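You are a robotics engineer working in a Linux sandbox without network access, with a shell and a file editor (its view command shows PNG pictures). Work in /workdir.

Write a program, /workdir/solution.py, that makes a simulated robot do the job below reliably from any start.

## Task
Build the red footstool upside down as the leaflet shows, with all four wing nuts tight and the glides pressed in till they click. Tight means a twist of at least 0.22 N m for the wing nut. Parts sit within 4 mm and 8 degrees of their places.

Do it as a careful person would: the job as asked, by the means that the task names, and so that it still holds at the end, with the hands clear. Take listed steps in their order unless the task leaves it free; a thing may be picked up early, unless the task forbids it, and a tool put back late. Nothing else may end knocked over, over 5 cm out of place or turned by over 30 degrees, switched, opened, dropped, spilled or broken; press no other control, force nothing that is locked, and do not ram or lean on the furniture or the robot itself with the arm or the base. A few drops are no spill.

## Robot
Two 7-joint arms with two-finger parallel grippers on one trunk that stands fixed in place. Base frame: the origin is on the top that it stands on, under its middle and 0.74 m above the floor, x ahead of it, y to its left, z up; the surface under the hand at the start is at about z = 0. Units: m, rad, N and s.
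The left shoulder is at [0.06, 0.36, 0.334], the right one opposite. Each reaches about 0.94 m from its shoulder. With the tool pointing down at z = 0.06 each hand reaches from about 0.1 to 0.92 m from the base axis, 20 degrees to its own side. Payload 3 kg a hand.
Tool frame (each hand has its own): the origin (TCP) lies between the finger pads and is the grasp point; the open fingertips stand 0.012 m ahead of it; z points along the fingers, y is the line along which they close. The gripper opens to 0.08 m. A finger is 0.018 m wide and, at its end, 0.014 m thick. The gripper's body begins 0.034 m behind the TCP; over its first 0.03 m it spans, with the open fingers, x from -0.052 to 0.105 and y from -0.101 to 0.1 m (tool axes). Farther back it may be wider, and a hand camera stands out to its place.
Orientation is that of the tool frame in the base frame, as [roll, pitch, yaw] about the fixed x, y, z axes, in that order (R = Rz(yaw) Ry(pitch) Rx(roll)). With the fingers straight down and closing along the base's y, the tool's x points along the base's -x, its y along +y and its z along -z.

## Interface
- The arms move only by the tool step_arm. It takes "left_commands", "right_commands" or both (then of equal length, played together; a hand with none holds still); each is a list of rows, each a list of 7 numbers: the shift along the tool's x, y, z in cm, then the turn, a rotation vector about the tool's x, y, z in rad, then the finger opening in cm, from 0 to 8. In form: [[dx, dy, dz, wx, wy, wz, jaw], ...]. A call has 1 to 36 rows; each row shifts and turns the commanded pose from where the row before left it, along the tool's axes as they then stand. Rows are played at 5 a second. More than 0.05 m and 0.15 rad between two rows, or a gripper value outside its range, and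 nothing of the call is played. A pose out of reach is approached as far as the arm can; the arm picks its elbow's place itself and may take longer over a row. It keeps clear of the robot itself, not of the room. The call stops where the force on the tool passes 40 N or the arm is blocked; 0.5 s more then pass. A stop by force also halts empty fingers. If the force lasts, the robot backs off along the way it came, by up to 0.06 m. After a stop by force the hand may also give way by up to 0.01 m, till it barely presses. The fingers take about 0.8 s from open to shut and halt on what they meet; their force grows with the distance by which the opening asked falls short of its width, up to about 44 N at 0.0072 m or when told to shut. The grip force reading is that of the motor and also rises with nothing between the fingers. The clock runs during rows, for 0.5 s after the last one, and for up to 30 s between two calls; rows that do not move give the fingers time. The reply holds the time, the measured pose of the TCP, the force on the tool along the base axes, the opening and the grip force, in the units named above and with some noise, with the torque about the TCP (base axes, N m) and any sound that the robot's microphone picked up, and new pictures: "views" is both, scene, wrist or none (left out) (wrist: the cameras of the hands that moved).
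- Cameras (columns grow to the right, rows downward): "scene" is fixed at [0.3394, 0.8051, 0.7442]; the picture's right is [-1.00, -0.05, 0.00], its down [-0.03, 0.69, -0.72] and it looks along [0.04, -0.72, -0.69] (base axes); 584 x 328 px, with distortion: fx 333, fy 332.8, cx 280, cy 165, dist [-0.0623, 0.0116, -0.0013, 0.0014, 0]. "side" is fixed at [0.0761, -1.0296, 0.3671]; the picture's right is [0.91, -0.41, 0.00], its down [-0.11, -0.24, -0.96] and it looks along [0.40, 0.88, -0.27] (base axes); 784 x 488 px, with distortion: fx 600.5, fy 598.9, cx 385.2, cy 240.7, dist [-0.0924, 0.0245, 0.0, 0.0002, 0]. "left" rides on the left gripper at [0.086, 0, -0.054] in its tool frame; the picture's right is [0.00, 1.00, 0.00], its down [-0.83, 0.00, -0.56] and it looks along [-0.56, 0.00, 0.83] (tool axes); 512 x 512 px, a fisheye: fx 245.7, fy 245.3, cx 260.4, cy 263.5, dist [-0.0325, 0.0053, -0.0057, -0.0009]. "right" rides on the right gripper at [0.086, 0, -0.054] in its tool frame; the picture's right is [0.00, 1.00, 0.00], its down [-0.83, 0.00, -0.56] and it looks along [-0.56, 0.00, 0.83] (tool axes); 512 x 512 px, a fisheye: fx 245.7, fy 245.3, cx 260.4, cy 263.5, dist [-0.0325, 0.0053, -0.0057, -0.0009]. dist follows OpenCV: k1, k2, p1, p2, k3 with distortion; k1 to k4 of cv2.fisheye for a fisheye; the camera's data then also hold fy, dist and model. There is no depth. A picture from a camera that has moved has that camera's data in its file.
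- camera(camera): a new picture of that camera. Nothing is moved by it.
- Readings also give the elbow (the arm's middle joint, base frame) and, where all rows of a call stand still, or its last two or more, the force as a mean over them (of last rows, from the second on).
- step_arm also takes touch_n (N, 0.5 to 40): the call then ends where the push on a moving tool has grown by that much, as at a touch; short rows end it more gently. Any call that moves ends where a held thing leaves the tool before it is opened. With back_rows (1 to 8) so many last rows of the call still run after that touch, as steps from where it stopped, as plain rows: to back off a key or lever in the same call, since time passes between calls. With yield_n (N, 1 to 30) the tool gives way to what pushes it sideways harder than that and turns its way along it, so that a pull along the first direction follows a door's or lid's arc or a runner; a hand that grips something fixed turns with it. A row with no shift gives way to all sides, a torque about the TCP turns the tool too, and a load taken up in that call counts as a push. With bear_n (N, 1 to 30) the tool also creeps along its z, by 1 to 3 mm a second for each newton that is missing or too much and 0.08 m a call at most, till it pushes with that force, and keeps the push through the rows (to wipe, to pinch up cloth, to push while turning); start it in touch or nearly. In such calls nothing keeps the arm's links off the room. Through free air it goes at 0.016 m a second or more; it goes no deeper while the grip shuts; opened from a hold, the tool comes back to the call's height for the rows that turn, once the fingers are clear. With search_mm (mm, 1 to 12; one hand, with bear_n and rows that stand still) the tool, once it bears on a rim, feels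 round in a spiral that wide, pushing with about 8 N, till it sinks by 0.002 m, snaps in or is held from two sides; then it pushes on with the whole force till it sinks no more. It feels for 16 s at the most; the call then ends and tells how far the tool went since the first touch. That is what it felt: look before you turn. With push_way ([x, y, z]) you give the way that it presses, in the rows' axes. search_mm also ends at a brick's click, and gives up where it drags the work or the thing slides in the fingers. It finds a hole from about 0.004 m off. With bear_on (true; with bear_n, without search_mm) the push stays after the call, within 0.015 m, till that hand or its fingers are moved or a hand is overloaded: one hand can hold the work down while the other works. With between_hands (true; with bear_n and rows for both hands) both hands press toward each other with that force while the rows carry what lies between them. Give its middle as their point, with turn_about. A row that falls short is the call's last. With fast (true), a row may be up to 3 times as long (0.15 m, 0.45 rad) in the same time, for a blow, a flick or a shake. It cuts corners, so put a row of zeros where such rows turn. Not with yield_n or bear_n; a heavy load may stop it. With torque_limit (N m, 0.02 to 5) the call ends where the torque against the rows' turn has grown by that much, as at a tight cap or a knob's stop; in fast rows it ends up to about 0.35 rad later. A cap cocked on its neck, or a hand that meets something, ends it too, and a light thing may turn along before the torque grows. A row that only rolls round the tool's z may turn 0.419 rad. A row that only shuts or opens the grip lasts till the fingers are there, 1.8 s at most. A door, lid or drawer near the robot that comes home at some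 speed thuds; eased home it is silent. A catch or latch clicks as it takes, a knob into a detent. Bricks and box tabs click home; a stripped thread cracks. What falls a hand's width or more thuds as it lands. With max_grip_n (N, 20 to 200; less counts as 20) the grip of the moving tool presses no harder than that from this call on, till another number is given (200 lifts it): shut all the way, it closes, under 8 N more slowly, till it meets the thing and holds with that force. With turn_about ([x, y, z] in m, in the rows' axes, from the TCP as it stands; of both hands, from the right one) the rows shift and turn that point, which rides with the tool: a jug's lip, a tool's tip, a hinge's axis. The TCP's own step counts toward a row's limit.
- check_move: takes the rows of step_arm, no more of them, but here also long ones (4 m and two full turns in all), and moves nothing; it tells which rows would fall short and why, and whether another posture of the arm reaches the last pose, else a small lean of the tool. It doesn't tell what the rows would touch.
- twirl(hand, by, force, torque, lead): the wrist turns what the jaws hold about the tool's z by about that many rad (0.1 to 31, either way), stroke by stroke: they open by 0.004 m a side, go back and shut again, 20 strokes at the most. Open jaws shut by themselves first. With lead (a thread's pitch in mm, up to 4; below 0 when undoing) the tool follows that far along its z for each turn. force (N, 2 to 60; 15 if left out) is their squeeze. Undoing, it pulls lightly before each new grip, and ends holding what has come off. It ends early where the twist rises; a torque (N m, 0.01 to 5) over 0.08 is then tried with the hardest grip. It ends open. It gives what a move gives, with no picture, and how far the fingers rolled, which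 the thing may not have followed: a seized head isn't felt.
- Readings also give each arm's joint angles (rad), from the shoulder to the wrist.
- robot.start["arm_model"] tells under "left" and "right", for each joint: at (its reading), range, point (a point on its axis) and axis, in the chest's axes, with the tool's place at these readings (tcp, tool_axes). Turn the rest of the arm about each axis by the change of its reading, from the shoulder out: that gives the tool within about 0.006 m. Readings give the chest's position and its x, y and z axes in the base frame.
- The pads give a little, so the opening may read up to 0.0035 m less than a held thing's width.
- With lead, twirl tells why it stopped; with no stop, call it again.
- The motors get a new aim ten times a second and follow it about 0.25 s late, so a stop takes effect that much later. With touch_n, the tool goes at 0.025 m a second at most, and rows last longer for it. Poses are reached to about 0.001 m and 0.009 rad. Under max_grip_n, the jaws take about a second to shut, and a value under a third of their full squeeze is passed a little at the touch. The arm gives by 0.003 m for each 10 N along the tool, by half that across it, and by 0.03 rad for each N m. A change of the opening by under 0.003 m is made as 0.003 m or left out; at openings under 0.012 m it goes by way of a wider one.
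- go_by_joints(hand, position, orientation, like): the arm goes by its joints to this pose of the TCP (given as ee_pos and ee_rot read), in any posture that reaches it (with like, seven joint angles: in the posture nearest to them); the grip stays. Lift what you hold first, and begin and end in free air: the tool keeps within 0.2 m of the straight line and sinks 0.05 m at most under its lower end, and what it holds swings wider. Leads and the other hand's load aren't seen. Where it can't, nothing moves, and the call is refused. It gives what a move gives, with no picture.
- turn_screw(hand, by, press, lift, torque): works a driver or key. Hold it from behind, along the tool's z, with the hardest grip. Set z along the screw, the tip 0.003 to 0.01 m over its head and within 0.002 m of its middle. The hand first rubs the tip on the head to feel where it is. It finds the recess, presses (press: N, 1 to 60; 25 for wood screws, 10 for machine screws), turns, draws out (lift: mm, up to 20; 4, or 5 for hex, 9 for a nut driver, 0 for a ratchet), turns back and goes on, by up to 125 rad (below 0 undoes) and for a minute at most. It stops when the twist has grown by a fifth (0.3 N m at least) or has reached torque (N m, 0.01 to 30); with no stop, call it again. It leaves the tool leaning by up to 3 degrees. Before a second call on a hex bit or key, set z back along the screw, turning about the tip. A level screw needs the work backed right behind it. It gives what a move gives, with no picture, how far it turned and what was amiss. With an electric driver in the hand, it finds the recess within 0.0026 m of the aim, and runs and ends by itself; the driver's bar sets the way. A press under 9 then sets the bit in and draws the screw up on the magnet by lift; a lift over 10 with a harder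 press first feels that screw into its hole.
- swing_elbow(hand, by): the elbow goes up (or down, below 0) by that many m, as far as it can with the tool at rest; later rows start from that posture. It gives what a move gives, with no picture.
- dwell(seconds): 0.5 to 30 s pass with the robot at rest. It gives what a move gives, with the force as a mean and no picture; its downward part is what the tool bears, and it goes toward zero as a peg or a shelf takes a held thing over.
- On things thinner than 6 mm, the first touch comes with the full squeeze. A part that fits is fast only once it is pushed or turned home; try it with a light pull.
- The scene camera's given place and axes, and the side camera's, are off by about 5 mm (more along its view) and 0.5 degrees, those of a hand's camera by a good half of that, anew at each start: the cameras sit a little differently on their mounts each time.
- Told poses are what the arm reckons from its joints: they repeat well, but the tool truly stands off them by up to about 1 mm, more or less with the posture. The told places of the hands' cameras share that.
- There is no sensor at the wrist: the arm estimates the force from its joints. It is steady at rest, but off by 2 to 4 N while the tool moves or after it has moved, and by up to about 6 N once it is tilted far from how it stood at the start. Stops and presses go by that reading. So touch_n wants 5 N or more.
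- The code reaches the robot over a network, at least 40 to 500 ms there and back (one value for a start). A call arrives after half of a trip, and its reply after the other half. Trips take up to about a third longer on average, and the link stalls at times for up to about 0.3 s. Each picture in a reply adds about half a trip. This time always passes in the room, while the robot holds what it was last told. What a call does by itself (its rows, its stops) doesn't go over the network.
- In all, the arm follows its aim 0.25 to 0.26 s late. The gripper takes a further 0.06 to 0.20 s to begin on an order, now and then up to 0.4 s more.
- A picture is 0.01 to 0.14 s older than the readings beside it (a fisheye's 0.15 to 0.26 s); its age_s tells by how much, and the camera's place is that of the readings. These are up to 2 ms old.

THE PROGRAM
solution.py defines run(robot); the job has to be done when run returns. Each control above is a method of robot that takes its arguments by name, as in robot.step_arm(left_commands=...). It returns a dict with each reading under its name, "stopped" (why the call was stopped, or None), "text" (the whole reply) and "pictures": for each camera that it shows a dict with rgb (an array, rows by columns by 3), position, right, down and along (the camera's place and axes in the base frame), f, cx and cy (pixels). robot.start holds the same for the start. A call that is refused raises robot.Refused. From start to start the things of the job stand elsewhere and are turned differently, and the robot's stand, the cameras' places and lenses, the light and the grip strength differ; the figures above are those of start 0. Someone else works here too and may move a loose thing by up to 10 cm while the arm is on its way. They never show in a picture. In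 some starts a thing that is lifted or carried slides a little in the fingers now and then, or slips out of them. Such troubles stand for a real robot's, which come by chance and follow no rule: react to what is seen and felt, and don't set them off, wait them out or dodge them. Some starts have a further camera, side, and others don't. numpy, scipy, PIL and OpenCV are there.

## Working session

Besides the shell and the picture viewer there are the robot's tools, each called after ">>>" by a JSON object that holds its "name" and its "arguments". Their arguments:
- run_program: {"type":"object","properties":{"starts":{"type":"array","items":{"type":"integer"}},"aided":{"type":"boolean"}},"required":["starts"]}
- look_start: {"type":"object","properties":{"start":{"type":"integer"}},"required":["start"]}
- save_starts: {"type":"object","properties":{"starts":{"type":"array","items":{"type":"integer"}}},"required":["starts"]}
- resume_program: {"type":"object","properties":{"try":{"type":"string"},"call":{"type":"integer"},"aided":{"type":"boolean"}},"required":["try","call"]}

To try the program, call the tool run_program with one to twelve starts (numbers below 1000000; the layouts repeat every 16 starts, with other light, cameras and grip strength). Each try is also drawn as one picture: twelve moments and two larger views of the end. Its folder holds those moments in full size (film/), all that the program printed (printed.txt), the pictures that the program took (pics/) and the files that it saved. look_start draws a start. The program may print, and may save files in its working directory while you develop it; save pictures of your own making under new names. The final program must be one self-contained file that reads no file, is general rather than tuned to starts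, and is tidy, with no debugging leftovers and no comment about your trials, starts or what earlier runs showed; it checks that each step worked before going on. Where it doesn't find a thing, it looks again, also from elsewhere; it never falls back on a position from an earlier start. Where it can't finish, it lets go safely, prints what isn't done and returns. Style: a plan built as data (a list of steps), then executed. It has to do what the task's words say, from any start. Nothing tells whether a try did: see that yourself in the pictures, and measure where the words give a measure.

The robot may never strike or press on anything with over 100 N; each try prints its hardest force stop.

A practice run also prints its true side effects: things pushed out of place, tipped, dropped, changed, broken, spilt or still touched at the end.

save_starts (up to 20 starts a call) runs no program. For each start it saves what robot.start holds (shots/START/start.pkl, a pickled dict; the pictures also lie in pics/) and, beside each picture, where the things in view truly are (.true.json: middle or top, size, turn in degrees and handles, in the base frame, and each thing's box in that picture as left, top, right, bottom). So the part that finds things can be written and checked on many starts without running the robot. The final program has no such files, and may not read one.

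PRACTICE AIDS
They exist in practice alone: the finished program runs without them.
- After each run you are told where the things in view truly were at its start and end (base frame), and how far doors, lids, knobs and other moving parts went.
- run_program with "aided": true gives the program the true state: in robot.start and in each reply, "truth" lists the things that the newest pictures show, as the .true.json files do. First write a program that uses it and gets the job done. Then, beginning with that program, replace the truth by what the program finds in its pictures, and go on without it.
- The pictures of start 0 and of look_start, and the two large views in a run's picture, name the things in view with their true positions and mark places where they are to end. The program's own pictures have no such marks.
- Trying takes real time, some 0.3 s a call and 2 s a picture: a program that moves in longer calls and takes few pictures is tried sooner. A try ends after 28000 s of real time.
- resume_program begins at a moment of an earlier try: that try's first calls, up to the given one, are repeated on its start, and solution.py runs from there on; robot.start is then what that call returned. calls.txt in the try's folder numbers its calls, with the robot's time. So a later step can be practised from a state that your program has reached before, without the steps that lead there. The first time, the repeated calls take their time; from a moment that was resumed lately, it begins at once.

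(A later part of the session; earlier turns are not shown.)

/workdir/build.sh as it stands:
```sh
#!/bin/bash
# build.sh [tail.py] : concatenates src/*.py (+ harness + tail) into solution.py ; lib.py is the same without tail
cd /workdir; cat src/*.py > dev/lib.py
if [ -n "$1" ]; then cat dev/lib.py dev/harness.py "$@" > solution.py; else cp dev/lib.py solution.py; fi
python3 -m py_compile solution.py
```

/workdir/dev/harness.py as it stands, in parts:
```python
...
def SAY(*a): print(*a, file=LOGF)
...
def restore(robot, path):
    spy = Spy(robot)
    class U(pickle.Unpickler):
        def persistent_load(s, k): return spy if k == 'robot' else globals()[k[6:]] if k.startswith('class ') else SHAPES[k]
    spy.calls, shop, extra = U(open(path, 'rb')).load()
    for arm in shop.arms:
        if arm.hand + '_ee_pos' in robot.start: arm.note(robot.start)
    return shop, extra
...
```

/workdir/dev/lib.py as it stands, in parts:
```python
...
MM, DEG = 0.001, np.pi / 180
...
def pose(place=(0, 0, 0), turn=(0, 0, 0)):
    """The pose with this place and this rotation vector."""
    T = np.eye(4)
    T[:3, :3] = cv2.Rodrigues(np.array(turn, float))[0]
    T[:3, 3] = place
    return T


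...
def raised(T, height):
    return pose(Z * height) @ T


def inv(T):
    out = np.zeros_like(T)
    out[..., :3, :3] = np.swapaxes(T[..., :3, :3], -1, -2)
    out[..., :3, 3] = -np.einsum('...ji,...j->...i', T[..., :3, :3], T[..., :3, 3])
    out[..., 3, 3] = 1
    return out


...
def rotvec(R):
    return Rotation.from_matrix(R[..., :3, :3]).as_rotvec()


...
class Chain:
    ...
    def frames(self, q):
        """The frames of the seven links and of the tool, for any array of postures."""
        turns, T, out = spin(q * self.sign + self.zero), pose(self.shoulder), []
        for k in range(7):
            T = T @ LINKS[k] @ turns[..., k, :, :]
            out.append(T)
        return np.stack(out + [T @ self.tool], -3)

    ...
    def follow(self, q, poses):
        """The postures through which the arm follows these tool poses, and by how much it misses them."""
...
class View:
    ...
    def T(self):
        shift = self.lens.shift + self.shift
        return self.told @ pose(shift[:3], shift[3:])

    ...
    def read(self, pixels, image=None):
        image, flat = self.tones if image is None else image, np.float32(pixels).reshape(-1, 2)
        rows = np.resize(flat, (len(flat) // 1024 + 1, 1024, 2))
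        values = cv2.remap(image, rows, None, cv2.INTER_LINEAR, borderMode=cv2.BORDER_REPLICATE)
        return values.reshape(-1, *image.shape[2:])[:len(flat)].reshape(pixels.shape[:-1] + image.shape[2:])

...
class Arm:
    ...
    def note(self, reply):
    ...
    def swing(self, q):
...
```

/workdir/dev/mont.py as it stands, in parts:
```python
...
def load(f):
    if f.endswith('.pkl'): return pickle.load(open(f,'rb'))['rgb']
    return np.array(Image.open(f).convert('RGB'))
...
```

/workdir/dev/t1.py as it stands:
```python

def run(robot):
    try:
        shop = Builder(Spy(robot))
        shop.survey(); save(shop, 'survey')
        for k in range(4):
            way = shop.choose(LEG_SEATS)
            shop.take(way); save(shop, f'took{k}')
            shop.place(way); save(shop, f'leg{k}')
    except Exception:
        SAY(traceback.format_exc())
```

```bash
cd /workdir; sed -n '/saved survey/,$p' runs/009_start14/log.txt | sed 's/_com=/=/' | cut -c1-220 | head -75
```

```text
== saved survey at call 23, cpu 15
#24 t56.1 r step_ar right_co=1 p [ 350.2 -539.9  339.9] F [-1.1  1.3  0.5] M [-0.09  0.05 -0.04] w40.0 g0.0  right joints allow a turn about the tool's z of: [1.571, -5.411]
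#25 t58.6 r go_by_j  p [ 627.9 -142.2  374.7] F [-2.1  0.1 -1. ] M [-0.13 -0.04 -0.01] w40.0 g0.1  
#26 t60.1 r go_by_j  p [534.9 182.6 233.7] F [-1.1 -1.7 -1.8] M [ 0.14  0.08 -0.04] w40.0 g0.0  
#27 t61.1 r step_ar right_co=2 views=wrist p [534.8 182.  233.4] F [-1.2  0.1 -1.4] M [ 0.08  0.02 -0.1 ] w40.0 g0.1  right joints allow a turn about the tool's z of: [2.967, -3.316]
  part leg score 0.67 at [533.67 182.46  -0.04] yaw 85.7 tilt 0.0 moved [0.61 1.41 0.  ] [-0.   0.   0.2]
#28 t62.2 r step_ar right_co=2 p [533.8 182.2 199.4] F [-2.4  2.4  0.3] M [-0.29 -0.09 -0.04] w40.0 g0.1  right joints allow a turn about the tool's z of: [2.967, -3.316]
#29 t64.4 r step_ar right_co=8 touch_n=10 p [533.7 182.2 169.4] F [-2.4  1.3  1. ] M [-0.13 -0.21 -0.1 ] w40.0 g0.2  right joints allow a turn about the tool's z of: [2.967, -3.316]
#30 t65.7 r step_ar right_co=1 p [533.7 182.2 169.5] F [-2.5  1.2  1.1] M [-0.11 -0.2  -0.11] w24.2 g35.8  right joints allow a turn about the tool's z of: [2.967, -3.316]
#31 t67.2 r step_ar right_co=4 p [534.2 182.6 234.3] F [-2.2 -0.2 -3.1] M [-0.03 -0.07 -0.07] w24.2 g35.9  right joints allow a turn about the tool's z of: [2.967, -3.316]
#32 t68.2 r step_ar right_co=2 views=wrist p [534.3 182.5 234.7] F [-1.9 -0.7 -2.7] M [ 0.03 -0.04  0.  ] w24.2 g36.2  right joints allow a turn about the tool's z of: [2.967, -3.316]
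  held leg score 0.66 at [534.26 182.83  64.9 ] yaw 85.3 tilt 0.3 moved [-0.39  0.44  0.26] [0.27 0.21 0.39]
== saved took0 at call 32, cpu 15
#33 t70.9 r go_by_j  p [ 449.  -103.8  262.6] F [-0.2  0.2 -0.3] M [ 0.    0.1  -0.05] w24.2 g35.8  
#34 t72.0 r step_ar right_co=2 views=wrist p [ 449.1 -103.5  262.6] F [-0.2  0.2 -0.4] M [ 0.01  0.09 -0.04] w24.2 g35.9  right joints allow a turn about the tool's z of: [2.967, -2.793]
  held leg score 0.62 at [ 448.6  -104.26   93.22] yaw 90.5 tilt 0.7 moved [ 0.04 -0.29 -0.42] [-0.04  0.23 -0.22]
  top top score 0.71 at [372.48   5.64   0.36] yaw 90.7 tilt 0.1 moved [ 0.46 -0.13  0.17] [-0.01  0.05  0.  ]
#35 t73.3 r step_ar right_co=3 p [ 449.7 -104.5  248.2] F [-3.   1.8 -2.3] M [-0.19 -0.18 -0.01] w24.2 g36.1  right joints allow a turn about the tool's z of: [2.967, -2.618]
#36 t74.3 r step_ar right_co=2 p [ 448.5 -103.9  247.7] F [-1.6  0.5 -0.9] M [-0.05 -0.01 -0.01] w24.2 g36.0  right joints allow a turn about the tool's z of: [2.967, -2.618]
#37 t75.3 r step_ar right_co=2 p [ 449.8 -103.8  247.2] F [-2.1  0.6 -1.4] M [-0.1  -0.13 -0.05] w24.2 g36.0  right joints allow a turn about the tool's z of: [2.967, -2.618]
#38 t76.1 r step_ar right_co=1 views=wrist p [ 449.8 -103.8  247.3] F [-2.1  0.5 -1.5] M [-0.1  -0.13 -0.04] w24.2 g36.3  right joints allow a turn about the tool's z of: [2.967, -2.618]
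  held leg score 0.71 at [ 448.25 -103.53   77.93] yaw 90.8 tilt 0.3 moved [ 0.46  0.47 -0.  ] [-0.04  0.01  0.05]
  top top score 0.74 at [372.18   5.26   0.33] yaw 90.7 tilt 0.1 moved [-0.34  0.33 -0.03] [-0.01  0.03 -0.02]
#39 t77.3 r step_ar right_co=2 p [ 449.9 -105.1  241.6] F [-2.4  0.6 -1.1] M [-0.13 -0.08 -0.01] w24.2 g36.1  right joints allow a turn about the tool's z of: [2.967, -2.618]
#40 t78.3 r step_ar right_co=2 p [ 448.7 -103.9  241.4] F [-2.7  1.7 -0.8] M [-0.2  -0.14  0.  ] w24.2 g35.6  right joints allow a turn about the tool's z of: [2.967, -2.618]
#41 t79.3 r step_ar right_co=2 p [ 449.6 -103.8  242.2] F [-1.9  1.2 -1.7] M [-0.2  -0.07 -0.07] w24.2 g35.9  right joints allow a turn about the tool's z of: [2.967, -2.618]
#42 t81.7 r step_ar right_co=8 touch_n=8 p [ 449.5 -103.9  224.7] F [-1.7  2.   0.6] M [-0.17  0.08 -0.07] w24.2 g35.8 stopped in row 8 (right hand): the force on the tool changed by as much as was asked; the commanded p
depth [0.06 0.19 1.04]
#43 t82.7 r step_ar right_co=1 p [ 449.5 -103.9  224.6] F [-1.2  1.7  0.3] M [-0.16  0.05 -0.08] w32.2 g0.0  right joints allow a turn about the tool's z of: [2.967, -2.618]
#44 t83.9 r step_ar right_co=3 p [ 449.4 -104.5  264.7] F [-2.   1.4 -1. ] M [-0.13 -0.04 -0.03] w32.2 g0.1  right joints allow a turn about the tool's z of: [2.967, -3.316]
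#45 t84.9 r step_ar right_co=2 views=wrist p [ 449.7 -104.7  264.4] F [-1.8  1.3 -0.8] M [-0.14 -0.05 -0.01] w32.2 g0.0  right joints allow a turn about the tool's z of: [2.967, -3.316]
  top top score 0.76 at [372.35   5.53   0.2 ] yaw 90.7 tilt 0.1 moved [ 0.23 -0.14 -0.12] [-0.03 -0.04 -0.03]
  seated leg score 0.74 at [ 449.06 -103.56   55.63] yaw 90.6 tilt 0.1 moved [-0.05 -0.46  1.5 ] [-0.01  0.01 -0.04]
== saved leg0 at call 45, cpu 16
#46 t86.5 l step_ar left=1 p [311.5 752.  614.7] F [-0.9  2.  -0.8] M [-0.09 -0.05 -0.1 ] w40.0 g0.1  left joints allow a turn about the tool's z of: [3.316, -2.618]
#47 t88.5 r go_by_j  p [ 560.1 -338.3  464.6] F [-0.7  0.7 -1.9] M [-0.15  0.09 -0.02] w32.2 g0.1  
#48 t91.3 r go_by_j  p [ 311.6 -752.2  614.4] F [-1.8  0.7  0. ] M [-0.1  -0.14  0.03] w32.2 g0.2  
#49 t95.8 l go_by_j  p [469.6 434.1 234.2] F [-0.6  2.3  0.5] M [-0.13  0.   -0.01] w40.0 g0.1  
#50 t96.8 l step_ar left=2 views=wrist p [469.6 434.4 233.8] F [-0.4  1.8 -0.3] M [-0.11 -0.03  0.09] w40.0 g0.0  left joints allow a turn about the tool's z of: [0.524, -5.934]
  part leg score 0.74 at [469.03 434.22  -0.04] yaw -168.6 tilt 0.0 moved [0.7  0.12 0.  ] [-0.    0.    0.74]
#51 t97.8 l step_ar left=2 p [469.1 434.6 199.1] F [-1.7  2.1  0.3] M [-0.29 -0.2   0.02] w40.0 g0.0  left joints allow a turn about the tool's z of: [0.524, -5.934]
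#52 t100.1 l step_ar left=8 touch_n=10 p [469.2 434.6 168.7] F [-0.1  0.5  1. ] M [ 0.01 -0.11  0.05] w40.0 g0.1  left joints allow a turn about the tool's z of: [0.524, -5.236]
#53 t101.3 l step_ar left=1 p [469.1 434.6 168.7] F [-0.1  0.6  1.2] M [ 0.02 -0.11  0.05] w24.2 g36.0  left joints allow a turn about the tool's z of: [0.524, -5.236]
#54 t102.7 l step_ar left=4 p [469.9 433.8 234.2] F [ 0.4  0.5 -1.1] M [ 0.03  0.08 -0.13] w24.2 g35.8  left joints allow a turn about the tool's z of: [0.524, -5.934]
#55 t103.7 l step_ar left=2 views=wrist p [469.9 434.  234. ] F [ 0.1  0.5 -1.2] M [ 0.03  0.07 -0.15] w24.2 g36.1  left joints allow a turn about the tool's z of: [0.524, -5.934]
  held leg score 0.79 at [469.4  433.41  65.61] yaw -169.1 tilt 0.0 moved [-0.48 -0.05 -0.35] [0.13 0.01 0.47]
== saved took1 at call 55, cpu 16
#56 t106.1 l go_by_j  p [480.4 219.9 335.2] F [ 1.   3.4 -2.4] M [-0.31  0.22 -0.13] w24.2 g35.9  
#57 t107.4 l go_by_j  p [446.  116.4 262.2] F [0.2 2.5 1.3] M [-0.18  0.1   0.  ] w24.2 g35.5  
#58 t108.4 l step_ar left=2 views=wrist p [446.  116.7 262.5] F [-0.6  2.4  0.5] M [-0.12 -0.02 -0.03] w24.2 g35.7  left joints allow a turn about the tool's z of: [1.047, -4.712]
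  held leg score 0.78 at [445.98 116.77  94.69] yaw -179.7 tilt 0.1 moved [ 0.76 -0.26 -0.57] [ 0.08  0.11 -0.08]
  top top score 0.78 at [372.84   5.46   0.18] yaw 90.7 tilt 0.2 moved [-0.02 -0.43 -0.02] [-0.06  0.05  0.07]
#59 t109.8 l step_ar left=3 p [446.  117.3 245.9] F [-1.1  1.5 -1.5] M [-0.05 -0.1  -0.05] w24.2 g36.4  left joints allow a turn about the tool's z of: [1.047, -4.712]
#60 t110.8 l step_ar left=2 p [445.9 117.3 245.6] F [-1.1  1.4 -1.5] M [-0.06 -0.1  -0.07] w24.2 g35.7  left joints allow a turn about the tool's z of: [1.047, -4.712]
#61 t111.8 l step_ar left=2 p [445.8 117.3 245.1] F [-1.1  0.6  0.2] M [-0.06 -0.04  0.  ] w24.2 g36.5  left joints allow a turn about the tool's z of: [1.047, -4.712]
#62 t112.6 l step_ar left=1 views=wrist p [445.9 117.3 245.2] F [-1.1  0.6  0.2] M [-0.04 -0.03  0.01] w24.2 g36.1  left joints allow a turn about the tool's z of: [1.047, -4.712]
  held leg score 0.74 at [447.12 117.49  77.32] yaw -179.3 tilt 0.3 moved [0.33 0.23 0.07] [-0.03 -0.17  0.16]
  top top score 0.77 at [373.01   5.54   0.31] yaw 90.8 tilt 0.2 moved [ 0.06 -0.18  0.13] [ 0.01 -0.01  0.11]
#63 t113.7 l step_ar left=2 p [446.  117.2 239.9] F [-1.7  0.6  1.2] M [-0.12 -0.25  0.07] w24.2 g35.9  left joints allow a turn about the tool's z of: [1.047, -4.712]
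#64 t114.8 l step_ar left=2 p [445.8 118.3 239.5] F [-1.1 -0.2  1. ] M [ 0.12 -0.13  0.12] w24.2 g36.1  left joints allow a turn about the tool's z of: [1.047, -4.712]
#65 t115.8 l step_ar left=2 p [444.9 117.6 239.7] F [ 1.2  1.  -1.1] M [-0.08  0.08  0.06] w24.2 g35.8  left joints allow a turn about the tool's z of: [1.047, -4.712]
#66 t117.9 l step_ar left=7 touch_n=8 p [446.1 117.1 223.9] F [0.5 1.6 1.1] M [-0.01  0.02  0.03] w24.2 g36.5 stopped in row 7 (left hand): the force on the tool changed by as much as was asked; the commanded pose now li
depth [ 0.59 -0.57  2.17]
#67 t119.4 l step_ar left=1 p [446.1 117.1 223.8] F [0.5 1.8 0.5] M [-0.02  0.05  0.02] w32.2 g0.1  left joints allow a turn about the tool's z of: [1.047, -4.538]
#68 t120.5 l step_ar left=2 p [445.4 117.7 263.6] F [-0.1  1.2  0.3] M [-0.12  0.06 -0.18] w32.2 g0.1  left joints allow a turn about the tool's z of: [1.047, -4.712]
#69 t121.5 l step_ar left=2 views=wrist p [445.5 117.6 263.4] F [-0.1  1.3  0.4] M [-0.11  0.05 -0.18] w32.2 g0.0  left joints allow a turn about the tool's z of: [1.047, -4.712]
  top top score 0.81 at [373.02   5.58   0.26] yaw 90.8 tilt 0.2 moved [ 0.12  0.01 -0.05] [-0.02  0.06 -0.03]
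  seated leg score 0.78 at [446.15 116.78  56.44] yaw -178.6 tilt 0.2 moved [-0.11  0.46  2.74] [-0.28 -0.22  0.61]
== saved leg1 at call 69, cpu 17
#70 t122.8 l step_ar left=1 p [445.5 117.6 263.4] F [-0.1  1.3  0.4] M [-0.12  0.05 -0.18] w40.0 g0.1  left joints allow a turn about the tool's z of: [1.047, -4.712]
#71 t124.6 l go_by_j  p [555.  246.7 324.9] F [0.6 2.8 1.1] M [-0.19 -0.07 -0.07] w40.0 g0.1  
#72 t125.8 l go_by_j  p [610.3 327.3 234.1] F [-0.4  0.1  0.3] M [ 0.09 -0.03 -0.07] w40.0 g0.1  
#73 t126.8 l step_ar left=2 views=wrist p [610.1 326.8 234.2] F [-0.9  0.6  0.2] M [ 0.04 -0.09 -0.02] w40.0 g0.2  left joints allow a turn about the tool's z of: [1.396, -4.363]
  part leg score 0.77 at [609.5  326.8   -0.06] yaw -161.7 tilt 0.0 moved [ 0.42 -0.12  0.01] [-0.01  0.   -0.48]
#74 t127.9 l step_ar left=2 p [609.4 326.5 198.5] F [-0.7  2.   0.2] M [-0.2  -0.06  0.07] w40.0 g0.1  left joints allow a turn about the tool's z of: [1.396, -4.363]
```

View /workdir/runs/009_start14/film.png

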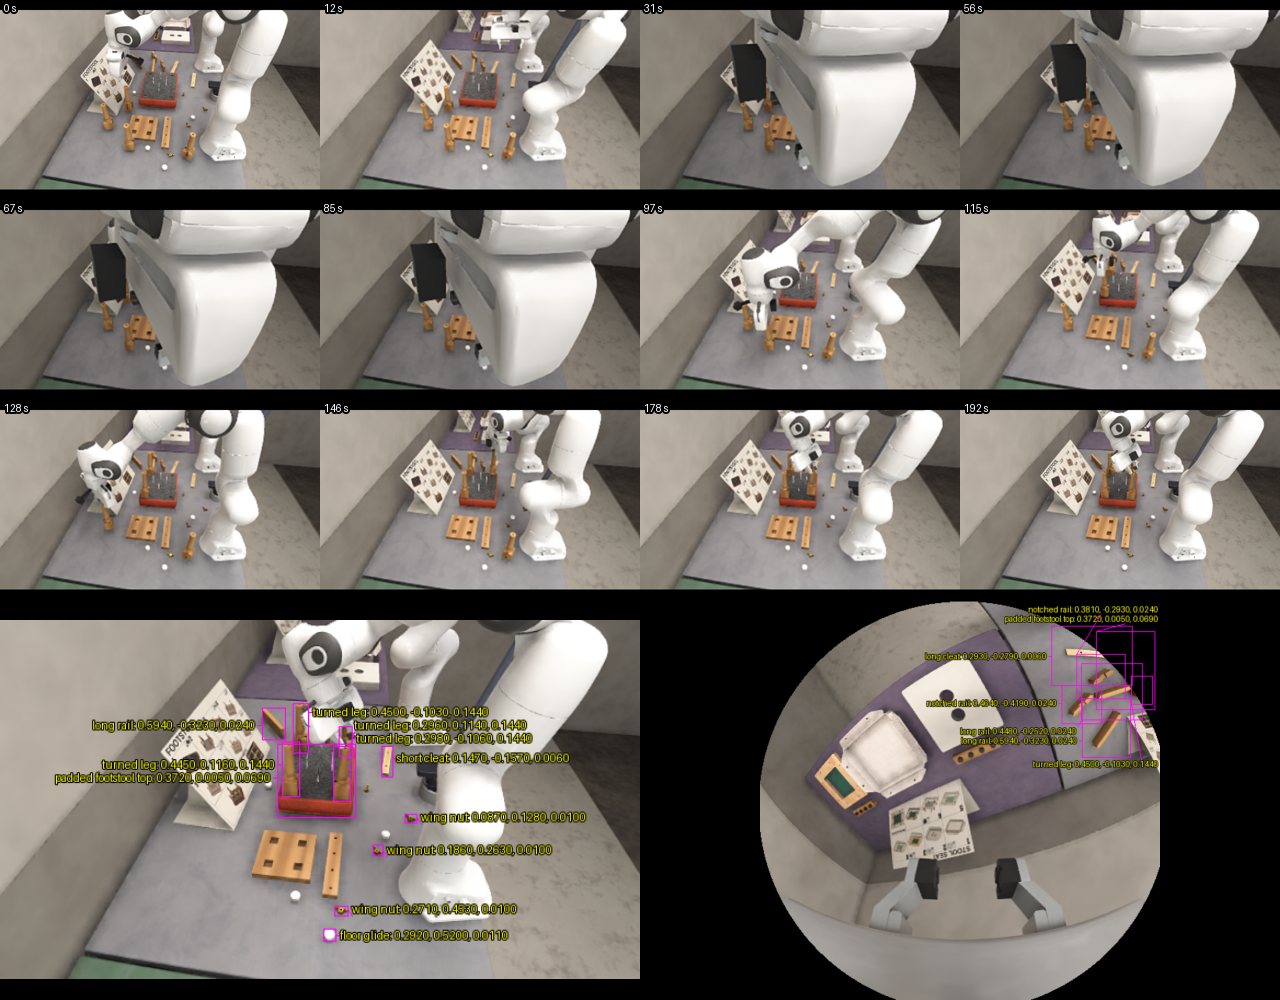

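```bash
cd /workdir && grep '^#42 ' runs/009_start14/log.txt | cut -c150-; sed -n '/saved leg1/,$p' runs/009_start14/log.txt | sed 's/_co=/=/; s/\(left\|right\) joints allow.*//; s/stopped in row \([0-9]*\).*/STOP \1/' | cut -c1-200 | tail -62
```

```text
 the force on the tool changed by as much as was asked; the commanded pose now lies on the row's line, as far along as the tool got right joints allow a turn about the tool's z of: [2.967, -2.618] | stopped in row 8 (right hand): the force on the tool changed by as much as was asked; the commanded pose now lies on the row's line, as far along as the tool got
#74 t127.9 l step_ar left_com=2 p [609.4 326.5 198.5] F [-0.7  2.   0.2] M [-0.2  -0.06  0.07] w40.0 g0.1  
#75 t129.9 l step_ar left_com=7 touch_n=10 p [610.  327.3 169.1] F [0.6 1.7 1.5] M [-0.11  0.06  0.06] w40.0 g0.1  
#76 t131.1 l step_ar left_com=1 p [610.  327.3 169.2] F [0.6 1.8 1.5] M [-0.12  0.05  0.09] w23.2 g36.1  
#77 t132.7 l step_ar left_com=4 p [609.5 327.1 234.1] F [-0.9  2.4 -0.4] M [-0.22 -0.14 -0.05] w23.2 g36.0  
#78 t133.7 l step_ar left_com=2 views=wrist p [609.5 327.  234. ] F [-1.   2.7 -0.2] M [-0.24 -0.15 -0.05] w23.2 g35.5  
  held leg score 0.82 at [608.98 326.42  65.5 ] yaw -161.4 tilt 0.3 moved [-0.3   0.47 -0.77] [ 0.28  0.14 -0.31]
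== saved took2 at call 78, cpu 17
#79 t138.8 l go_by_j  p [432.2   8.6 429.9] F [-0.3  1.4 -1.8] M [ 0.01  0.   -0.12] w23.2 g36.1  
#80 t141.2 l go_by_j  p [ 299.  -104.9  262.6] F [-0.7  1.4 -0.7] M [ 0.03 -0.02 -0.06] w23.2 g36.0  
#81 t142.2 l step_ar left_com=2 views=wrist p [ 299.  -104.8  263.3] F [-1.4  1.2 -0.8] M [-0.04 -0.09 -0.04] w23.2 g36.0  
  held leg score 0.85 at [ 301.29 -104.57   94.93] yaw 1.7 tilt 0.4 moved [-0.73 -0.82 -0.12] [ 0.1  -0.15 -0.48]
  top top score 0.70 at [373.15   4.84   0.58] yaw 90.7 tilt 0.1 moved [-0.83 -0.22  0.32] [ 0.07 -0.07 -0.07]
#82 t143.6 l step_ar left_com=3 p [ 297.8 -106.8  246.5] F [-0.5 -0.4  0.3] M [ 0.08 -0.07  0.  ] w23.2 g36.0  
#83 t144.6 l step_ar left_com=2 p [ 298.8 -106.6  247.1] F [-1.1  1.2 -0.5] M [-0.13 -0.09 -0.01] w23.2 g35.9  
#84 t145.6 l step_ar left_com=2 p [ 297.9 -106.7  246.9] F [ 0.2 -0.7  0.6] M [0.07 0.06 0.07] w23.2 g36.6  
#85 t146.4 l step_ar left_com=1 views=wrist p [ 297.9 -106.7  247. ] F [ 0.1 -0.7  0.6] M [0.06 0.05 0.07] w23.2 g36.3  
  held leg score 0.89 at [ 298.36 -105.23   78.6 ] yaw 1.1 tilt 0.4 moved [ 0.07 -0.08  0.02] [-0.04  0.03 -0.34]
  top top score 0.70 at [373.11   4.83   0.78] yaw 90.7 tilt 0.1 moved [-0.01  0.02  0.21] [ 0.02 -0.   -0.02]
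#86 t147.6 l step_ar left_com=2 p [ 297.8 -106.6  241.8] F [-0.2  1.  -0.5] M [-0.05 -0.07 -0.05] w23.2 g36.2  
#87 t148.6 l step_ar left_com=2 p [ 298.8 -106.4  240.3] F [-0.7  2.3  0.6] M [-0.16 -0.06 -0.06] w23.2 g35.9  
#88 t149.6 l step_ar left_com=2 p [ 297.9 -106.7  240.8] F [-0.6  2.4  0.1] M [-0.24 -0.13 -0.01] w23.2 g36.3  
#89 t151.9 l step_ar left_com=7 touch_n=8 p [ 297.5 -106.6  224. ] F [-0.1  1.5  1.3] M [-0.16 -0.02  0.  ] w23.0 g36.1 STOP 7
depth [-0.55 -0.1   0.87]
#90 t152.9 l step_ar left_com=1 p [ 297.5 -106.6  223.9] F [0.1 1.5 1. ] M [-0.19 -0.01  0.  ] w32.2 g0.0  
#91 t153.9 l step_ar left_com=2 p [ 297.4 -106.1  264.1] F [ 0.2  2.5 -1. ] M [-0.13  0.   -0.16] w32.2 g0.0  
#92 t154.9 l step_ar left_com=2 views=wrist p [ 297.4 -106.2  263.8] F [ 0.2  2.5 -0.9] M [-0.14  0.02 -0.16] w32.2 g0.0  
  top top score 0.71 at [372.66   4.77   0.57] yaw 90.7 tilt 0.2 moved [-0.04  0.37 -0.22] [ 0.08  0.02 -0.02]
  seated leg score 0.88 at [ 298.99 -105.9    55.82] yaw 0.7 tilt 0.1 moved [-0.35 -0.15  1.18] [ 0.17 -0.16 -0.  ]
== saved leg2 at call 92, cpu 18
#93 t159.2 l step_ar left_com=1 p [ 297.4 -106.2  263.8] F [ 0.2  2.5 -0.9] M [-0.13  0.01 -0.16] w40.0 g0.0  
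#94 t161.8 l go_by_j  p [384.6 159.9 406.9] F [-1.2  0.7 -1.1] M [-0.05 -0.14 -0.09] w40.0 g0.0  
#95 t166.1 l go_by_j  p [191.2 446.2 233.7] F [-1.2  1.4  0.5] M [ 0.08 -0.24  0.06] w40.0 g0.1  
#96 t167.1 l step_ar left_com=2 views=wrist p [191.4 446.3 233.8] F [-1.1  1.4  0.7] M [ 0.1  -0.24  0.09] w40.0 g0.1  
  part leg score 0.84 at [191.21 444.82  -0.01] yaw -25.0 tilt 0.0 moved [ 0.19 -1.11  0.02] [ 0.   -0.01  0.51]
#97 t168.2 l step_ar left_com=2 p [191.6 444.1 199.5] F [-1.3  1.6 -0.3] M [-0.03 -0.2   0.1 ] w40.0 g0.1  
#98 t170.4 l step_ar left_com=8 touch_n=10 p [191.  444.7 168.7] F [-0.8  2.7 -0.5] M [-0.08 -0.14  0.25] w40.0 g0.1  
#99 t171.6 l step_ar left_com=1 p [191.  444.7 168.7] F [-0.9  2.8 -0.5] M [-0.07 -0.12  0.25] w23.2 g35.4  
#100 t173.0 l step_ar left_com=4 p [190.7 445.  233.6] F [-1.1  1.8 -2. ] M [-0.08 -0.28 -0.04] w23.2 g35.8  
#101 t174.0 l step_ar left_com=2 views=wrist p [190.8 445.1 233.5] F [-1.1  1.8 -2. ] M [-0.06 -0.29 -0.03] w23.2 g35.9  
  held leg score 0.86 at [191.15 444.76  65.33] yaw -25.4 tilt 0.4 moved [-0.04  0.47 -0.62] [ 0.22 -0.52  0.3 ]
== saved took3 at call 101, cpu 21
#102 t178.0 l go_by_j  p [296.5 113.9 263.1] F [-0.9  3.6 -0.3] M [-0.19 -0.08  0.21] w23.2 g35.9  
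#103 t179.1 l step_ar left_com=2 views=wrist p [296.7 114.3 263.3] F [-0.8  3.6 -0.3] M [-0.2  -0.08  0.2 ] w23.2 g36.0  
  held leg score 0.85 at [296.35 114.55  95.18] yaw -89.8 tilt 0.5 moved [-0.33 -0.31  0.17] [ 0.2  -0.1   0.06]
  top top score 0.93 at [372.75   4.73   0.49] yaw 90.8 tilt 0.2 moved [-0.04 -0.08 -0.08] [-0.02  0.    0.06]
#104 t180.4 l step_ar left_com=3 p [295.4 115.  245.9] F [-1.1  3.4  0.1] M [-0.19 -0.2   0.27] w23.2 g36.0  
#105 t181.4 l step_ar left_com=2 p [295.3 115.  245.7] F [-1.6  3.8  0.2] M [-0.22 -0.27  0.28] w23.2 g35.8  
#106 t182.4 l step_ar left_com=2 p [296.4 115.4 246.5] F [-2.1  1.  -1.9] M [ 0.   -0.12  0.02] w23.2 g36.3  
#107 t183.2 l step_ar left_com=1 views=wrist p [296.4 115.4 246.4] F [-2.2  0.9 -1.9] M [-0.03 -0.1   0.02] w23.2 g36.4  
  held leg score 0.87 at [296.72 113.82  78.44] yaw -89.5 tilt 0.4 moved [ 0.17 -0.13 -0.3 ] [0.05 0.21 0.25]
  top top score 0.80 at [372.94   5.22   0.46] yaw 90.8 tilt 0.2 moved [ 0.5  -0.18 -0.02] [-0.01  0.01  0.  ]
#108 t184.4 l step_ar left_com=2 p [295.3 115.7 239.7] F [-1.4  2.2 -1.2] M [-0.09 -0.03  0.18] w23.2 g35.7  
#109 t185.4 l step_ar left_com=2 p [296.2 115.1 240. ] F [-1.6  2.6 -0.6] M [-0.11 -0.15  0.11] w23.2 g35.7  
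#110 t186.4 l step_ar left_com=2 p [296.1 115.  239.7] F [-1.3  1.7 -1.4] M [-0.03 -0.03  0.02] w23.2 g36.0  
#111 t188.4 l step_ar left_com=7 touch_n=8 p [295.9 114.8 223.9] F [-1.7  3.2  1.6] M [-0.18 -0.21  0.12] w23.2 g36.1 STOP 7
depth [ 0.15 -0.55  2.  ]
#112 t189.9 l step_ar left_com=1 p [294.9 115.8 223.8] F [-1.2  2.1  0.1] M [ 0.03 -0.08  0.13] w32.2 g0.2  
#113 t190.9 l step_ar left_com=2 p [295.1 115.1 263.9] F [-1.7  2.6 -1.8] M [-0.09 -0.13 -0.08] w32.2 g0.0  
#114 t191.9 l step_ar left_com=2 views=wrist p [295.2 115.  263.6] F [-1.7  2.6 -1.7] M [-0.08 -0.15 -0.08] w32.2 g0.1  
  top top score 0.87 at [372.9    4.97   0.4 ] yaw 90.8 tilt 0.2 moved [-0.23  0.05 -0.06] [-0.01  0.02  0.02]
  seated leg score 0.88 at [296.41 113.87  55.62] yaw -89.2 tilt 0.1 moved [0.57 0.12 1.78] [-0.09  0.23 -0.04]
== saved leg3 at call 114, cpu 22
```

```bash
cd /workdir
cat > dev/t2.py <<'EOF'

def run(robot):
    try:
        shop, _ = restore(robot, '/workdir/runs/009_start14/took0.pkl')
        arm = shop.arms[1]
        q = arm.chain.follow(arm.q, [raised(arm.T, 0.03)])[0][-1]
        arm.swing(q); C = arm.chain.frames(q)[7]
        def go(d, rows=1, rest=1, tag=''):
            nonlocal C
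            step = np.array(d) * MM @ C[:3, :3] / rows
            q0 = arm.q
            r = arm.note(robot.step_arm(right_commands=[[*(step * 100).tolist(), 0, 0, 0, 0]] * rows + [[0] * 7] * rest))
            C = pose(np.array(d) * MM) @ C
            SAY(tag, np.array(d, float), 'err', (arm.T[:3, 3] - C[:3, 3]) / MM, rotvec(arm.T @ inv(C)) * 1000, 'dq', ((arm.q - q0) * 1000).round().astype(int), 'F', arm.force)
        go((0, 0, 0)); go((0, 0, 0), 1, 10)
        for _ in range(4): go((0, 0, -5), 2)
        for d in ((0.3, 0, 0), (0, 0.3, 0), (-0.3, 0, 0), (0, -0.3, 0)):
            for _ in range(5): go(d)
        go((0, 0, 0), 1, 15)
        for d in ((0, 0, 20), (0, 0, -20)) * 3: go(d, 3)
        for d in ((0, 0, 20), (0, 0, -20)) * 2: go(d, 15)
        for d in ((10, 0, 0), (-10, 0, 0), (0, 10, 0), (0, -10, 0)) * 2: go(d, 3)
    except Exception:
        SAY(traceback.format_exc())
EOF
./build.sh dev/t2.py
```

```text
(no output)
```

>>> {"name": "resume_program", "arguments": {"try": "009_start14", "call": 32}}

```text
start 14: the program ran to its end; ended at 138 s after 46 calls; force stops 0; side effects: wstool leg3 is still touched; picture: runs/010_start14/film.png
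truly, at the start (base frame, m): padded footstool top middle [0.372, 0.005, 0.069], turned -89.0 degrees; turned leg middle [0.609, 0.327, 0.089], turned -161.0 degrees; turned leg middle [0.469, 0.434, 0.089], turned -169.0 degrees; turned leg middle [0.191, 0.445, 0.089], turned -25.0 degrees; turned leg middle [0.534, 0.182, 0.089], turned 85.0 degrees; long rail middle [0.448, -0.252, 0.024], turned -86.0 degrees; long rail middle [0.594, -0.323, 0.024], turned 127.0 degrees; notched rail middle [0.381, -0.293, 0.024], turned 107.0 degrees; notched rail middle [0.464, -0.419, 0.024], turned -63.0 degrees; long cleat middle [0.293, -0.279, 0.006], turned -101.0 degrees; short cleat middle [0.147, -0.157, 0.006], turned 84.0 degrees; wing nut middle [0.186, 0.263, 0.01], turned 135.0 degrees; wing nut middle [0.217, 0.011, 0.01], turned 76.0 degrees; wing nut middle [0.087, 0.128, 0.01], turned -35.0 degrees; wing nut middle [0.271, 0.453, 0.01], turned 169.0 degrees; floor glide middle [0.292, 0.52, 0.011], turned 50.0 degrees
truly, at the end (base frame, m): padded footstool top middle [0.372, 0.005, 0.069], turned -89.0 degrees; turned leg middle [0.609, 0.327, 0.089], turned -161.0 degrees; turned leg middle [0.469, 0.434, 0.089], turned -169.0 degrees; turned leg middle [0.191, 0.445, 0.089], turned -25.0 degrees; turned leg middle [0.534, 0.183, 0.164], turned 85.0 degrees; long rail middle [0.448, -0.252, 0.024], turned -86.0 degrees; long rail middle [0.594, -0.323, 0.024], turned 127.0 degrees; notched rail middle [0.381, -0.293, 0.024], turned 107.0 degrees; long cleat middle [0.293, -0.279, 0.006], turned -101.0 degrees; short cleat middle [0.147, -0.157, 0.006], turned 84.0 degrees; wing nut middle [0.186, 0.263, 0.01], turned 135.0 degrees; wing nut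 middle [0.217, 0.011, 0.01], turned 76.0 degrees; wing nut middle [0.087, 0.128, 0.01], turned -35.0 degrees; wing nut middle [0.271, 0.453, 0.01], turned 169.0 degrees; floor glide middle [0.292, 0.52, 0.011], turned 50.0 degrees; floor glide middle [0.162, 0.206, 0.011], turned -58.0 degrees
```

```bash
cd /workdir; grep err runs/010_start14/log.txt | cut -c1-150
```

```text
 [0. 0. 0.] err [0.2 0.5 0.1] [-0.  0.  0.] dq [ 1  2  0 -4  0  2  0] F [-1.8  0.5 -0.6]
 [0. 0. 0.] err [0.2 0.4 0.1] [-0.  0.  0.] dq [0 0 0 0 0 0 0] F [-1.8  0.5 -0.6]
 [ 0.  0. -5.] err [0.4 0.6 0.3] [-0.  0.  0.] dq [ -1   4   0   5  -2 -11   2] F [-0.9  0.  -1.2]
 [ 0.  0. -5.] err [ 0.3  0.6 -0.2] [-0.  0.  0.] dq [  0   5   0   7   0 -10   0] F [-1.3  0.5 -1.1]
 [ 0.  0. -5.] err [0.2 0.4 0.1] [-0.  0.  0.] dq [  0   3   0   7  -1 -11   0] F [-1.4  0.8 -0.6]
 [ 0.  0. -5.] err [0.4 0.5 0.2] [-0.  0.  0.] dq [ 0  6  0  6 -2 -9  1] F [-0.8  1.8 -1.9]
 [0.3 0.  0. ] err [0.1 0.5 0.3] [-0.  0.  0.] dq [0 0 0 0 2 0 0] F [-0.6  1.8 -1.8]
 [0.3 0.  0. ] err [-0.2  0.5  0.2] [-0.  0.  0.] dq [0 0 0 0 0 0 0] F [-0.7  1.7 -1.9]
 [0.3 0.  0. ] err [-0.1  0.2 -0.2] [-0.  0.  0.] dq [ 0  0  0  0 -2 -1 -1] F [-1.5  0.4 -0.5]
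 [0.3 0.  0. ] err [-0.4  0.2 -0.2] [-0.  0.  0.] dq [0 0 0 0 0 0 0] F [-1.5  0.4 -0.5]
 [0.3 0.  0. ] err [-0.7  0.2 -0.2] [-0.  0.  0.] dq [0 0 0 0 0 0 0] F [-1.5  0.3 -0.5]
 [0.  0.3 0. ] err [-0.7 -0.1 -0.2] [-0.  0.  0.] dq [0 0 0 0 0 0 0] F [-1.5  0.3 -0.4]
 [0.  0.3 0. ] err [ 0.   0.  -0.1] [-0.  0.  0.] dq [ 0  1  0 -4  0  1  0] F [-1.2  1.1 -1.2]
 [0.  0.3 0. ] err [ 0.  -0.3  0.1] [-0.  0.  0.] dq [0 0 0 0 0 0 0] F [-1.2  1.1 -1.3]
 [0.  0.3 0. ] err [ 0.  -0.6  0. ] [-0.  0.  0.] dq [0 0 0 0 0 0 0] F [-1.2  0.9 -1.2]
 [0.  0.3 0. ] err [-0.3  0.  -0.7] [-0.  0.  0.] dq [ 0  4  0 -3  0  2  1] F [-0.8  0.7 -1.8]
 [-0.3  0.   0. ] err [ 0.3 -0.2  0.4] [-0.  0.  0.] dq [ 0 -2  0 -2  0  0  0] F [-0.8  1.2 -2.2]
 [-0.3  0.   0. ] err [ 0.6 -0.2  0.3] [-0.  0.  0.] dq [0 0 0 0 0 0 0] F [-0.8  1.3 -2.3]
 [-0.3  0.   0. ] err [ 0.9 -0.2  0.3] [-0.  0.  0.] dq [0 0 0 0 0 0 0] F [-0.7  1.3 -2.2]
 [-0.3  0.   0. ] err [ 0.  -0.2 -0.1] [-0.  0.  0.] dq [ 0 -2  0  5  0 -2  0] F [-0.5  2.7 -2.5]
 [-0.3  0.   0. ] err [ 0.3 -0.2 -0.2] [-0.  0.  0.] dq [0 0 0 0 0 0 0] F [-0.6  2.8 -2.5]
 [ 0.  -0.3  0. ] err [ 0.3  0.1 -0.2] [-0.  0.  0.] dq [0 0 0 0 0 0 0] F [-0.6  2.8 -2.5]
 [ 0.  -0.3  0. ] err [ 0.3  0.4 -0.2] [-0.  0.  0.] dq [0 0 0 0 0 0 0] F [-0.5  2.8 -2.5]
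 [ 0.  -0.3  0. ] err [ 0.3  0.7 -0.2] [-0.  0.  0.] dq [0 0 0 0 0 0 0] F [-0.5  2.8 -2.5]
 [ 0.  -0.3  0. ] err [0.4 0.  0.6] [-0.  0.  0.] dq [ 0 -3  0  4  0  0  0] F [-1.1  2.4 -2. ]
 [ 0.  -0.3  0. ] err [0.4 0.4 0.5] [-0.  0.  0.] dq [0 0 0 0 0 0 0] F [-1.   2.3 -2.1]
 [0. 0. 0.] err [0.4 0.4 0.5] [-0.  0.  0.] dq [0 0 0 0 0 0 0] F [-1.   2.4 -2. ]
 [ 0.  0. 20.] err [0.  0.1 0.2] [-0.  0.  0.] dq [ -2 -18   3 -21   2  39  -1] F [-2.3  0.1 -2.5]
 [  0.   0. -20.] err [ 0.2  0.3 -0.2] [-0.  0.  0.] dq [ -2  18   0  24  -4 -40   1] F [-2.2  0.8 -0.7]
 [ 0.  0. 20.] err [0.  0.1 0.3] [-0.  0.  0.] dq [  0 -18   4 -24   2  42   0] F [-1.3  1.9 -2.5]
 [  0.   0. -20.] err [0.1 0.2 0.4] [-0.  0.  0.] dq [ -1  18   0  22  -4 -42   2] F [-0.3  2.1 -0.7]
 [ 0.  0. 20.] err [ 0.   0.4 -0.2] [-0.  0.  0.] dq [ -2 -16   3 -24   2  40  -2] F [-2.8  0.8 -3. ]
 [  0.   0. -20.] err [ 0.5 -0.5 -0.2] [-0.  0.  0.] dq [ -2  16  -1  28  -3 -42   2] F [-1.6  1.3 -1.1]
 [ 0.  0. 20.] err [-0.2 -0.1 -0.7] [-0.  0.  0.] dq [  0 -18   3 -23   1  40   0] F [-0.6  2.5 -3.3]
 [  0.   0. -20.] err [-0.1  0.1 -0.1] [-0.  0.  0.] dq [ -2  18   0  21  -3 -38   2] F [-1.8  0.9 -0.7]
 [ 0.  0. 20.] err [-0.2 -0.1 -0.1] [-0.  0.  0.] dq [  0 -18   4 -24   2  40  -2] F [-1.6  2.  -2.3]
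 [  0.   0. -20.] err [0.1 0.1 0.1] [-0.  0.  0.] dq [ -1  18   0  24  -4 -40   2] F [-2.3  0.4  0.9]
 [10.  0.  0.] err [-0.2 -0.1 -0.1] [-0.  0.  0.] dq [ -6  24  -4 -40  -1  15 -11] F [-3.1  0.9 -2.2]
 [-10.   0.   0.] err [ 0.2 -0.1 -0.1] [-0.  0.  0.] dq [  4 -24   4  40   0 -15  11] F [ 0.1  1.1 -2. ]
 [ 0. 10.  0.] err [-0.1 -0.3  0.4] [-0.  0.  0.] dq [ 12  26   1 -45  -4  19  10] F [-2.8 -0.5 -2.2]
 [  0. -10.   0.] err [ 0.1 -0.2  0.1] [-0.  0.  0.] dq [-12 -26   0  45   4 -19  -8] F [-1.6  1.7 -1.6]
 [10.  0.  0.] err [-0.3  0.3 -0.4] [-0.  0.  0.] dq [ -5  26  -1 -42  -2  15 -11] F [-2.   1.2 -2.8]
 [-10.   0.   0.] err [0.5 0.1 0.4] [-0.  0.  0.] dq [  3 -26   3  40   0 -15  11] F [-1.1  1.2 -2.1]
 [ 0. 10.  0.] err [ 0.2 -0.1 -0.4] [-0.  0.  0.] dq [ 12  29   2 -45  -4  19  10] F [-0.3  0.7 -2.3]
 [  0. -10.   0.] err [0.  0.3 0.1] [-0.  0.  0.] dq [-12 -27   0  45   4 -18  -9] F [-2.2  1.5 -2.2]
```

```bash
cd /workdir && grep -n "err" dev/t2.py solution.py | cut -c1-250; head -8 runs/010_start14/log.txt | cut -c1-300; ls runs/010_start14 runs/009_start14; python3 - <<'EOF'
import pickle,numpy as np,glob
from scipy.spatial.transform import Rotation
for c in (27,32,34,38,45):
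    d=pickle.load(open(f'/workdir/runs/009_start14/v{c}.pkl','rb'))[0]
    print(c,Rotation.from_matrix(d['tool'][:3,:3]).as_euler('xyz').round(5), d['tool'][:3,3], (np.linalg.inv(d['tool'])@d['told'])[:3,3].round(5), Rotation.from_matrix((np.linalg.inv(d['tool'])@d['told'])[:3,:3]).as_rotvec().round(4))
EOF
```

```text
dev/t2.py:14:            SAY(tag, np.array(d, float), 'err', (arm.T[:3, 3] - C[:3, 3]) / MM, rotvec(arm.T @ inv(C)) * 1000, 'dq', ((arm.q - q0) * 1000).round().astype(int), 'F', arm.force)
solution.py:147:        with np.errstate(invalid='ignore'):
solution.py:172:                error = np.concatenate([T[:3, 3] - tool[..., :3, 3], rotvec(T @ inv(tool)) * 0.3], -1)
solution.py:173:                step = J @ np.linalg.solve(np.swapaxes(J, -1, -2) @ J + 1e-5 * np.eye(6), error[..., None])
solution.py:176:            miss = np.maximum(miss, norm(error))
solution.py:1584:            SAY(tag, np.array(d, float), 'err', (arm.T[:3, 3] - C[:3, 3]) / MM, rotvec(arm.T @ inv(C)) * 1000, 'dq', ((arm.q - q0) * 1000).round().astype(int), 'F', arm.force)
#33 t69.2 r go_by_j  p [534.3 182.6 264. ] F [-0.5  0.2 -0.6] M [-0.06  0.19 -0.08] w24.2 g36.0  
 [0. 0. 0.] err [0.2 0.5 0.1] [-0.  0.  0.] dq [ 1  2  0 -4  0  2  0] F [-1.8  0.5 -0.6]
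 [0. 0. 0.] err [0.2 0.4 0.1] [-0.  0.  0.] dq [0 0 0 0 0 0 0] F [-1.8  0.5 -0.6]
 [ 0.  0. -5.] err [0.4 0.6 0.3] [-0.  0.  0.] dq [ -1   4   0   5  -2 -11   2] F [-0.9  0.  -1.2]
 [ 0.  0. -5.] err [ 0.3  0.6 -0.2] [-0.  0.  0.] dq [  0   5   0   7   0 -10   0] F [-1.3  0.5 -1.1]
 [ 0.  0. -5.] err [0.2 0.4 0.1] [-0.  0.  0.] dq [  0   3   0   7  -1 -11   0] F [-1.4  0.8 -0.6]
 [ 0.  0. -5.] err [0.4 0.5 0.2] [-0.  0.  0.] dq [ 0  6  0  6 -2 -9  1] F [-0.8  1.8 -1.9]
 [0.3 0.  0. ] err [0.1 0.5 0.3] [-0.  0.  0.] dq [0 0 0 0 2 0 0] F [-0.6  1.8 -1.8]
runs/009_start14:
calls.txt
film
film.png
leg0.pkl
leg1.pkl
leg2.pkl
leg3.pkl
log.txt
pics
printed.txt
solution.py
survey.pkl
took0.pkl
took1.pkl
took2.pkl
took3.pkl
v10.pkl
v101.pkl
v103.pkl
v107.pkl
v114.pkl
v12.pkl
v15.pkl
v17.pkl
v19.pkl
v21.pkl
v23.pkl
v27.pkl
v32.pkl
v34.pkl
v38.pkl
v4.pkl
v45.pkl
v50.pkl
v55.pkl
v58.pkl
v6.pkl
v62.pkl
v69.pkl
v73.pkl
v78.pkl
v8.pkl
v81.pkl
v85.pkl
v92.pkl
v96.pkl

runs/010_start14:
calls.txt
film
film.png
log.txt
pics
printed.txt
solution.py
27 [ 3.139  0.    -1.653] [0.5348 0.182  0.2334] [ 8.638e-02  5.000e-05 -5.400e-02] [-0.4674 -0.4689  1.5195]
32 [-3.14119e+00  2.00000e-03 -1.64400e+00] [0.5343 0.1825 0.2347] [ 0.08634  0.00016 -0.05377] [-0.4686 -0.4662  1.5207]
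34 [ 3.138e+00 -2.000e-03 -1.557e+00] [ 0.4491 -0.1035  0.2626] [ 0.08613 -0.00042 -0.05423] [-0.4688 -0.4666  1.5199]
38 [ 3.135  0.007 -1.55 ] [ 0.4498 -0.1038  0.2473] [ 0.08654  0.00026 -0.05411] [-0.469  -0.4673  1.5211]
45 [ 3.14119  0.009   -1.55   ] [ 0.4497 -0.1047  0.2644] [ 8.624e-02 -7.000e-05 -5.398e-02] [-0.4678 -0.4678  1.5212]
```

```bash
cd /workdir && python3 - <<'EOF'
import re
s=open('dev/t2.py').read()
s=s[:s.index("        go((0, 0, 0)); go")]+"""        for d in ((0, 0, 0), (0, 0, 20), (0, 0, -20), (10, 0, 0), (-10, 0, 0), (0, 10, 0), (0, -10, 0)): go(d, 3)
    except Exception:
        SAY(traceback.format_exc())
"""
s=s.replace("'F', arm.force)","'F', arm.force, r['right_ee_rot'], r['right_ee_pos'], r['right_joint angles'], [float(v) for v in rotvec(arm.T @ inv(C))])")
open('dev/t2.py','w').write(s)
EOF
./build.sh dev/t2.py
```

```text
(no output)
```

>>> {"name": "resume_program", "arguments": {"try": "009_start14", "call": 32}}

```text
start 14: the program ran to its end; ended at 79 s after 8 calls; force stops 0; side effects: wstool leg3 is still touched; picture: runs/011_start14/film.png
truly, at the start (base frame, m): padded footstool top middle [0.372, 0.005, 0.069], turned -89.0 degrees; turned leg middle [0.609, 0.327, 0.089], turned -161.0 degrees; turned leg middle [0.469, 0.434, 0.089], turned -169.0 degrees; turned leg middle [0.191, 0.445, 0.089], turned -25.0 degrees; turned leg middle [0.534, 0.182, 0.089], turned 85.0 degrees; long rail middle [0.448, -0.252, 0.024], turned -86.0 degrees; long rail middle [0.594, -0.323, 0.024], turned 127.0 degrees; notched rail middle [0.381, -0.293, 0.024], turned 107.0 degrees; notched rail middle [0.464, -0.419, 0.024], turned -63.0 degrees; long cleat middle [0.293, -0.279, 0.006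], turned -101.0 degrees; short cleat middle [0.147, -0.157, 0.006], turned 84.0 degrees; wing nut middle [0.186, 0.263, 0.01], turned 135.0 degrees; wing nut middle [0.217, 0.011, 0.01], turned 76.0 degrees; wing nut middle [0.087, 0.128, 0.01], turned -35.0 degrees; wing nut middle [0.271, 0.453, 0.01], turned 169.0 degrees; floor glide middle [0.292, 0.52, 0.011], turned 50.0 degrees
truly, at the end (base frame, m): padded footstool top middle [0.372, 0.005, 0.069], turned -89.0 degrees; turned leg middle [0.609, 0.327, 0.089], turned -161.0 degrees; turned leg middle [0.469, 0.434, 0.089], turned -169.0 degrees; turned leg middle [0.191, 0.445, 0.089], turned -25.0 degrees; turned leg middle [0.535, 0.182, 0.184], turned 85.0 degrees; long rail middle [0.594, -0.323, 0.024], turned 127.0 degrees; notched rail middle [0.464, -0.419, 0.024], turned -63.0 degrees; short cleat middle [0.147, -0.157, 0.006], turned 84.0 degrees; wing nut middle [0.186, 0.263, 0.01], turned 135.0 degrees; wing nut middle [0.217, 0.011, 0.01], turned 76.0 degrees; wing nut middle [0.087, 0.128, 0.01], turned -35.0 degrees; wing nut middle [0.271, 0.453, 0.01], turned 169.0 degrees; floor glide middle [0.292, 0.52, 0.011], turned 50.0 degrees; floor glide middle [0.162, 0.206, 0.011], turned -58.0 degrees; floor glide middle [0.534, 0.039, 0.011], turned 9.0 degrees; floor glide middle [0.382, 0.432, 0.011], turned 97.0 degrees
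```

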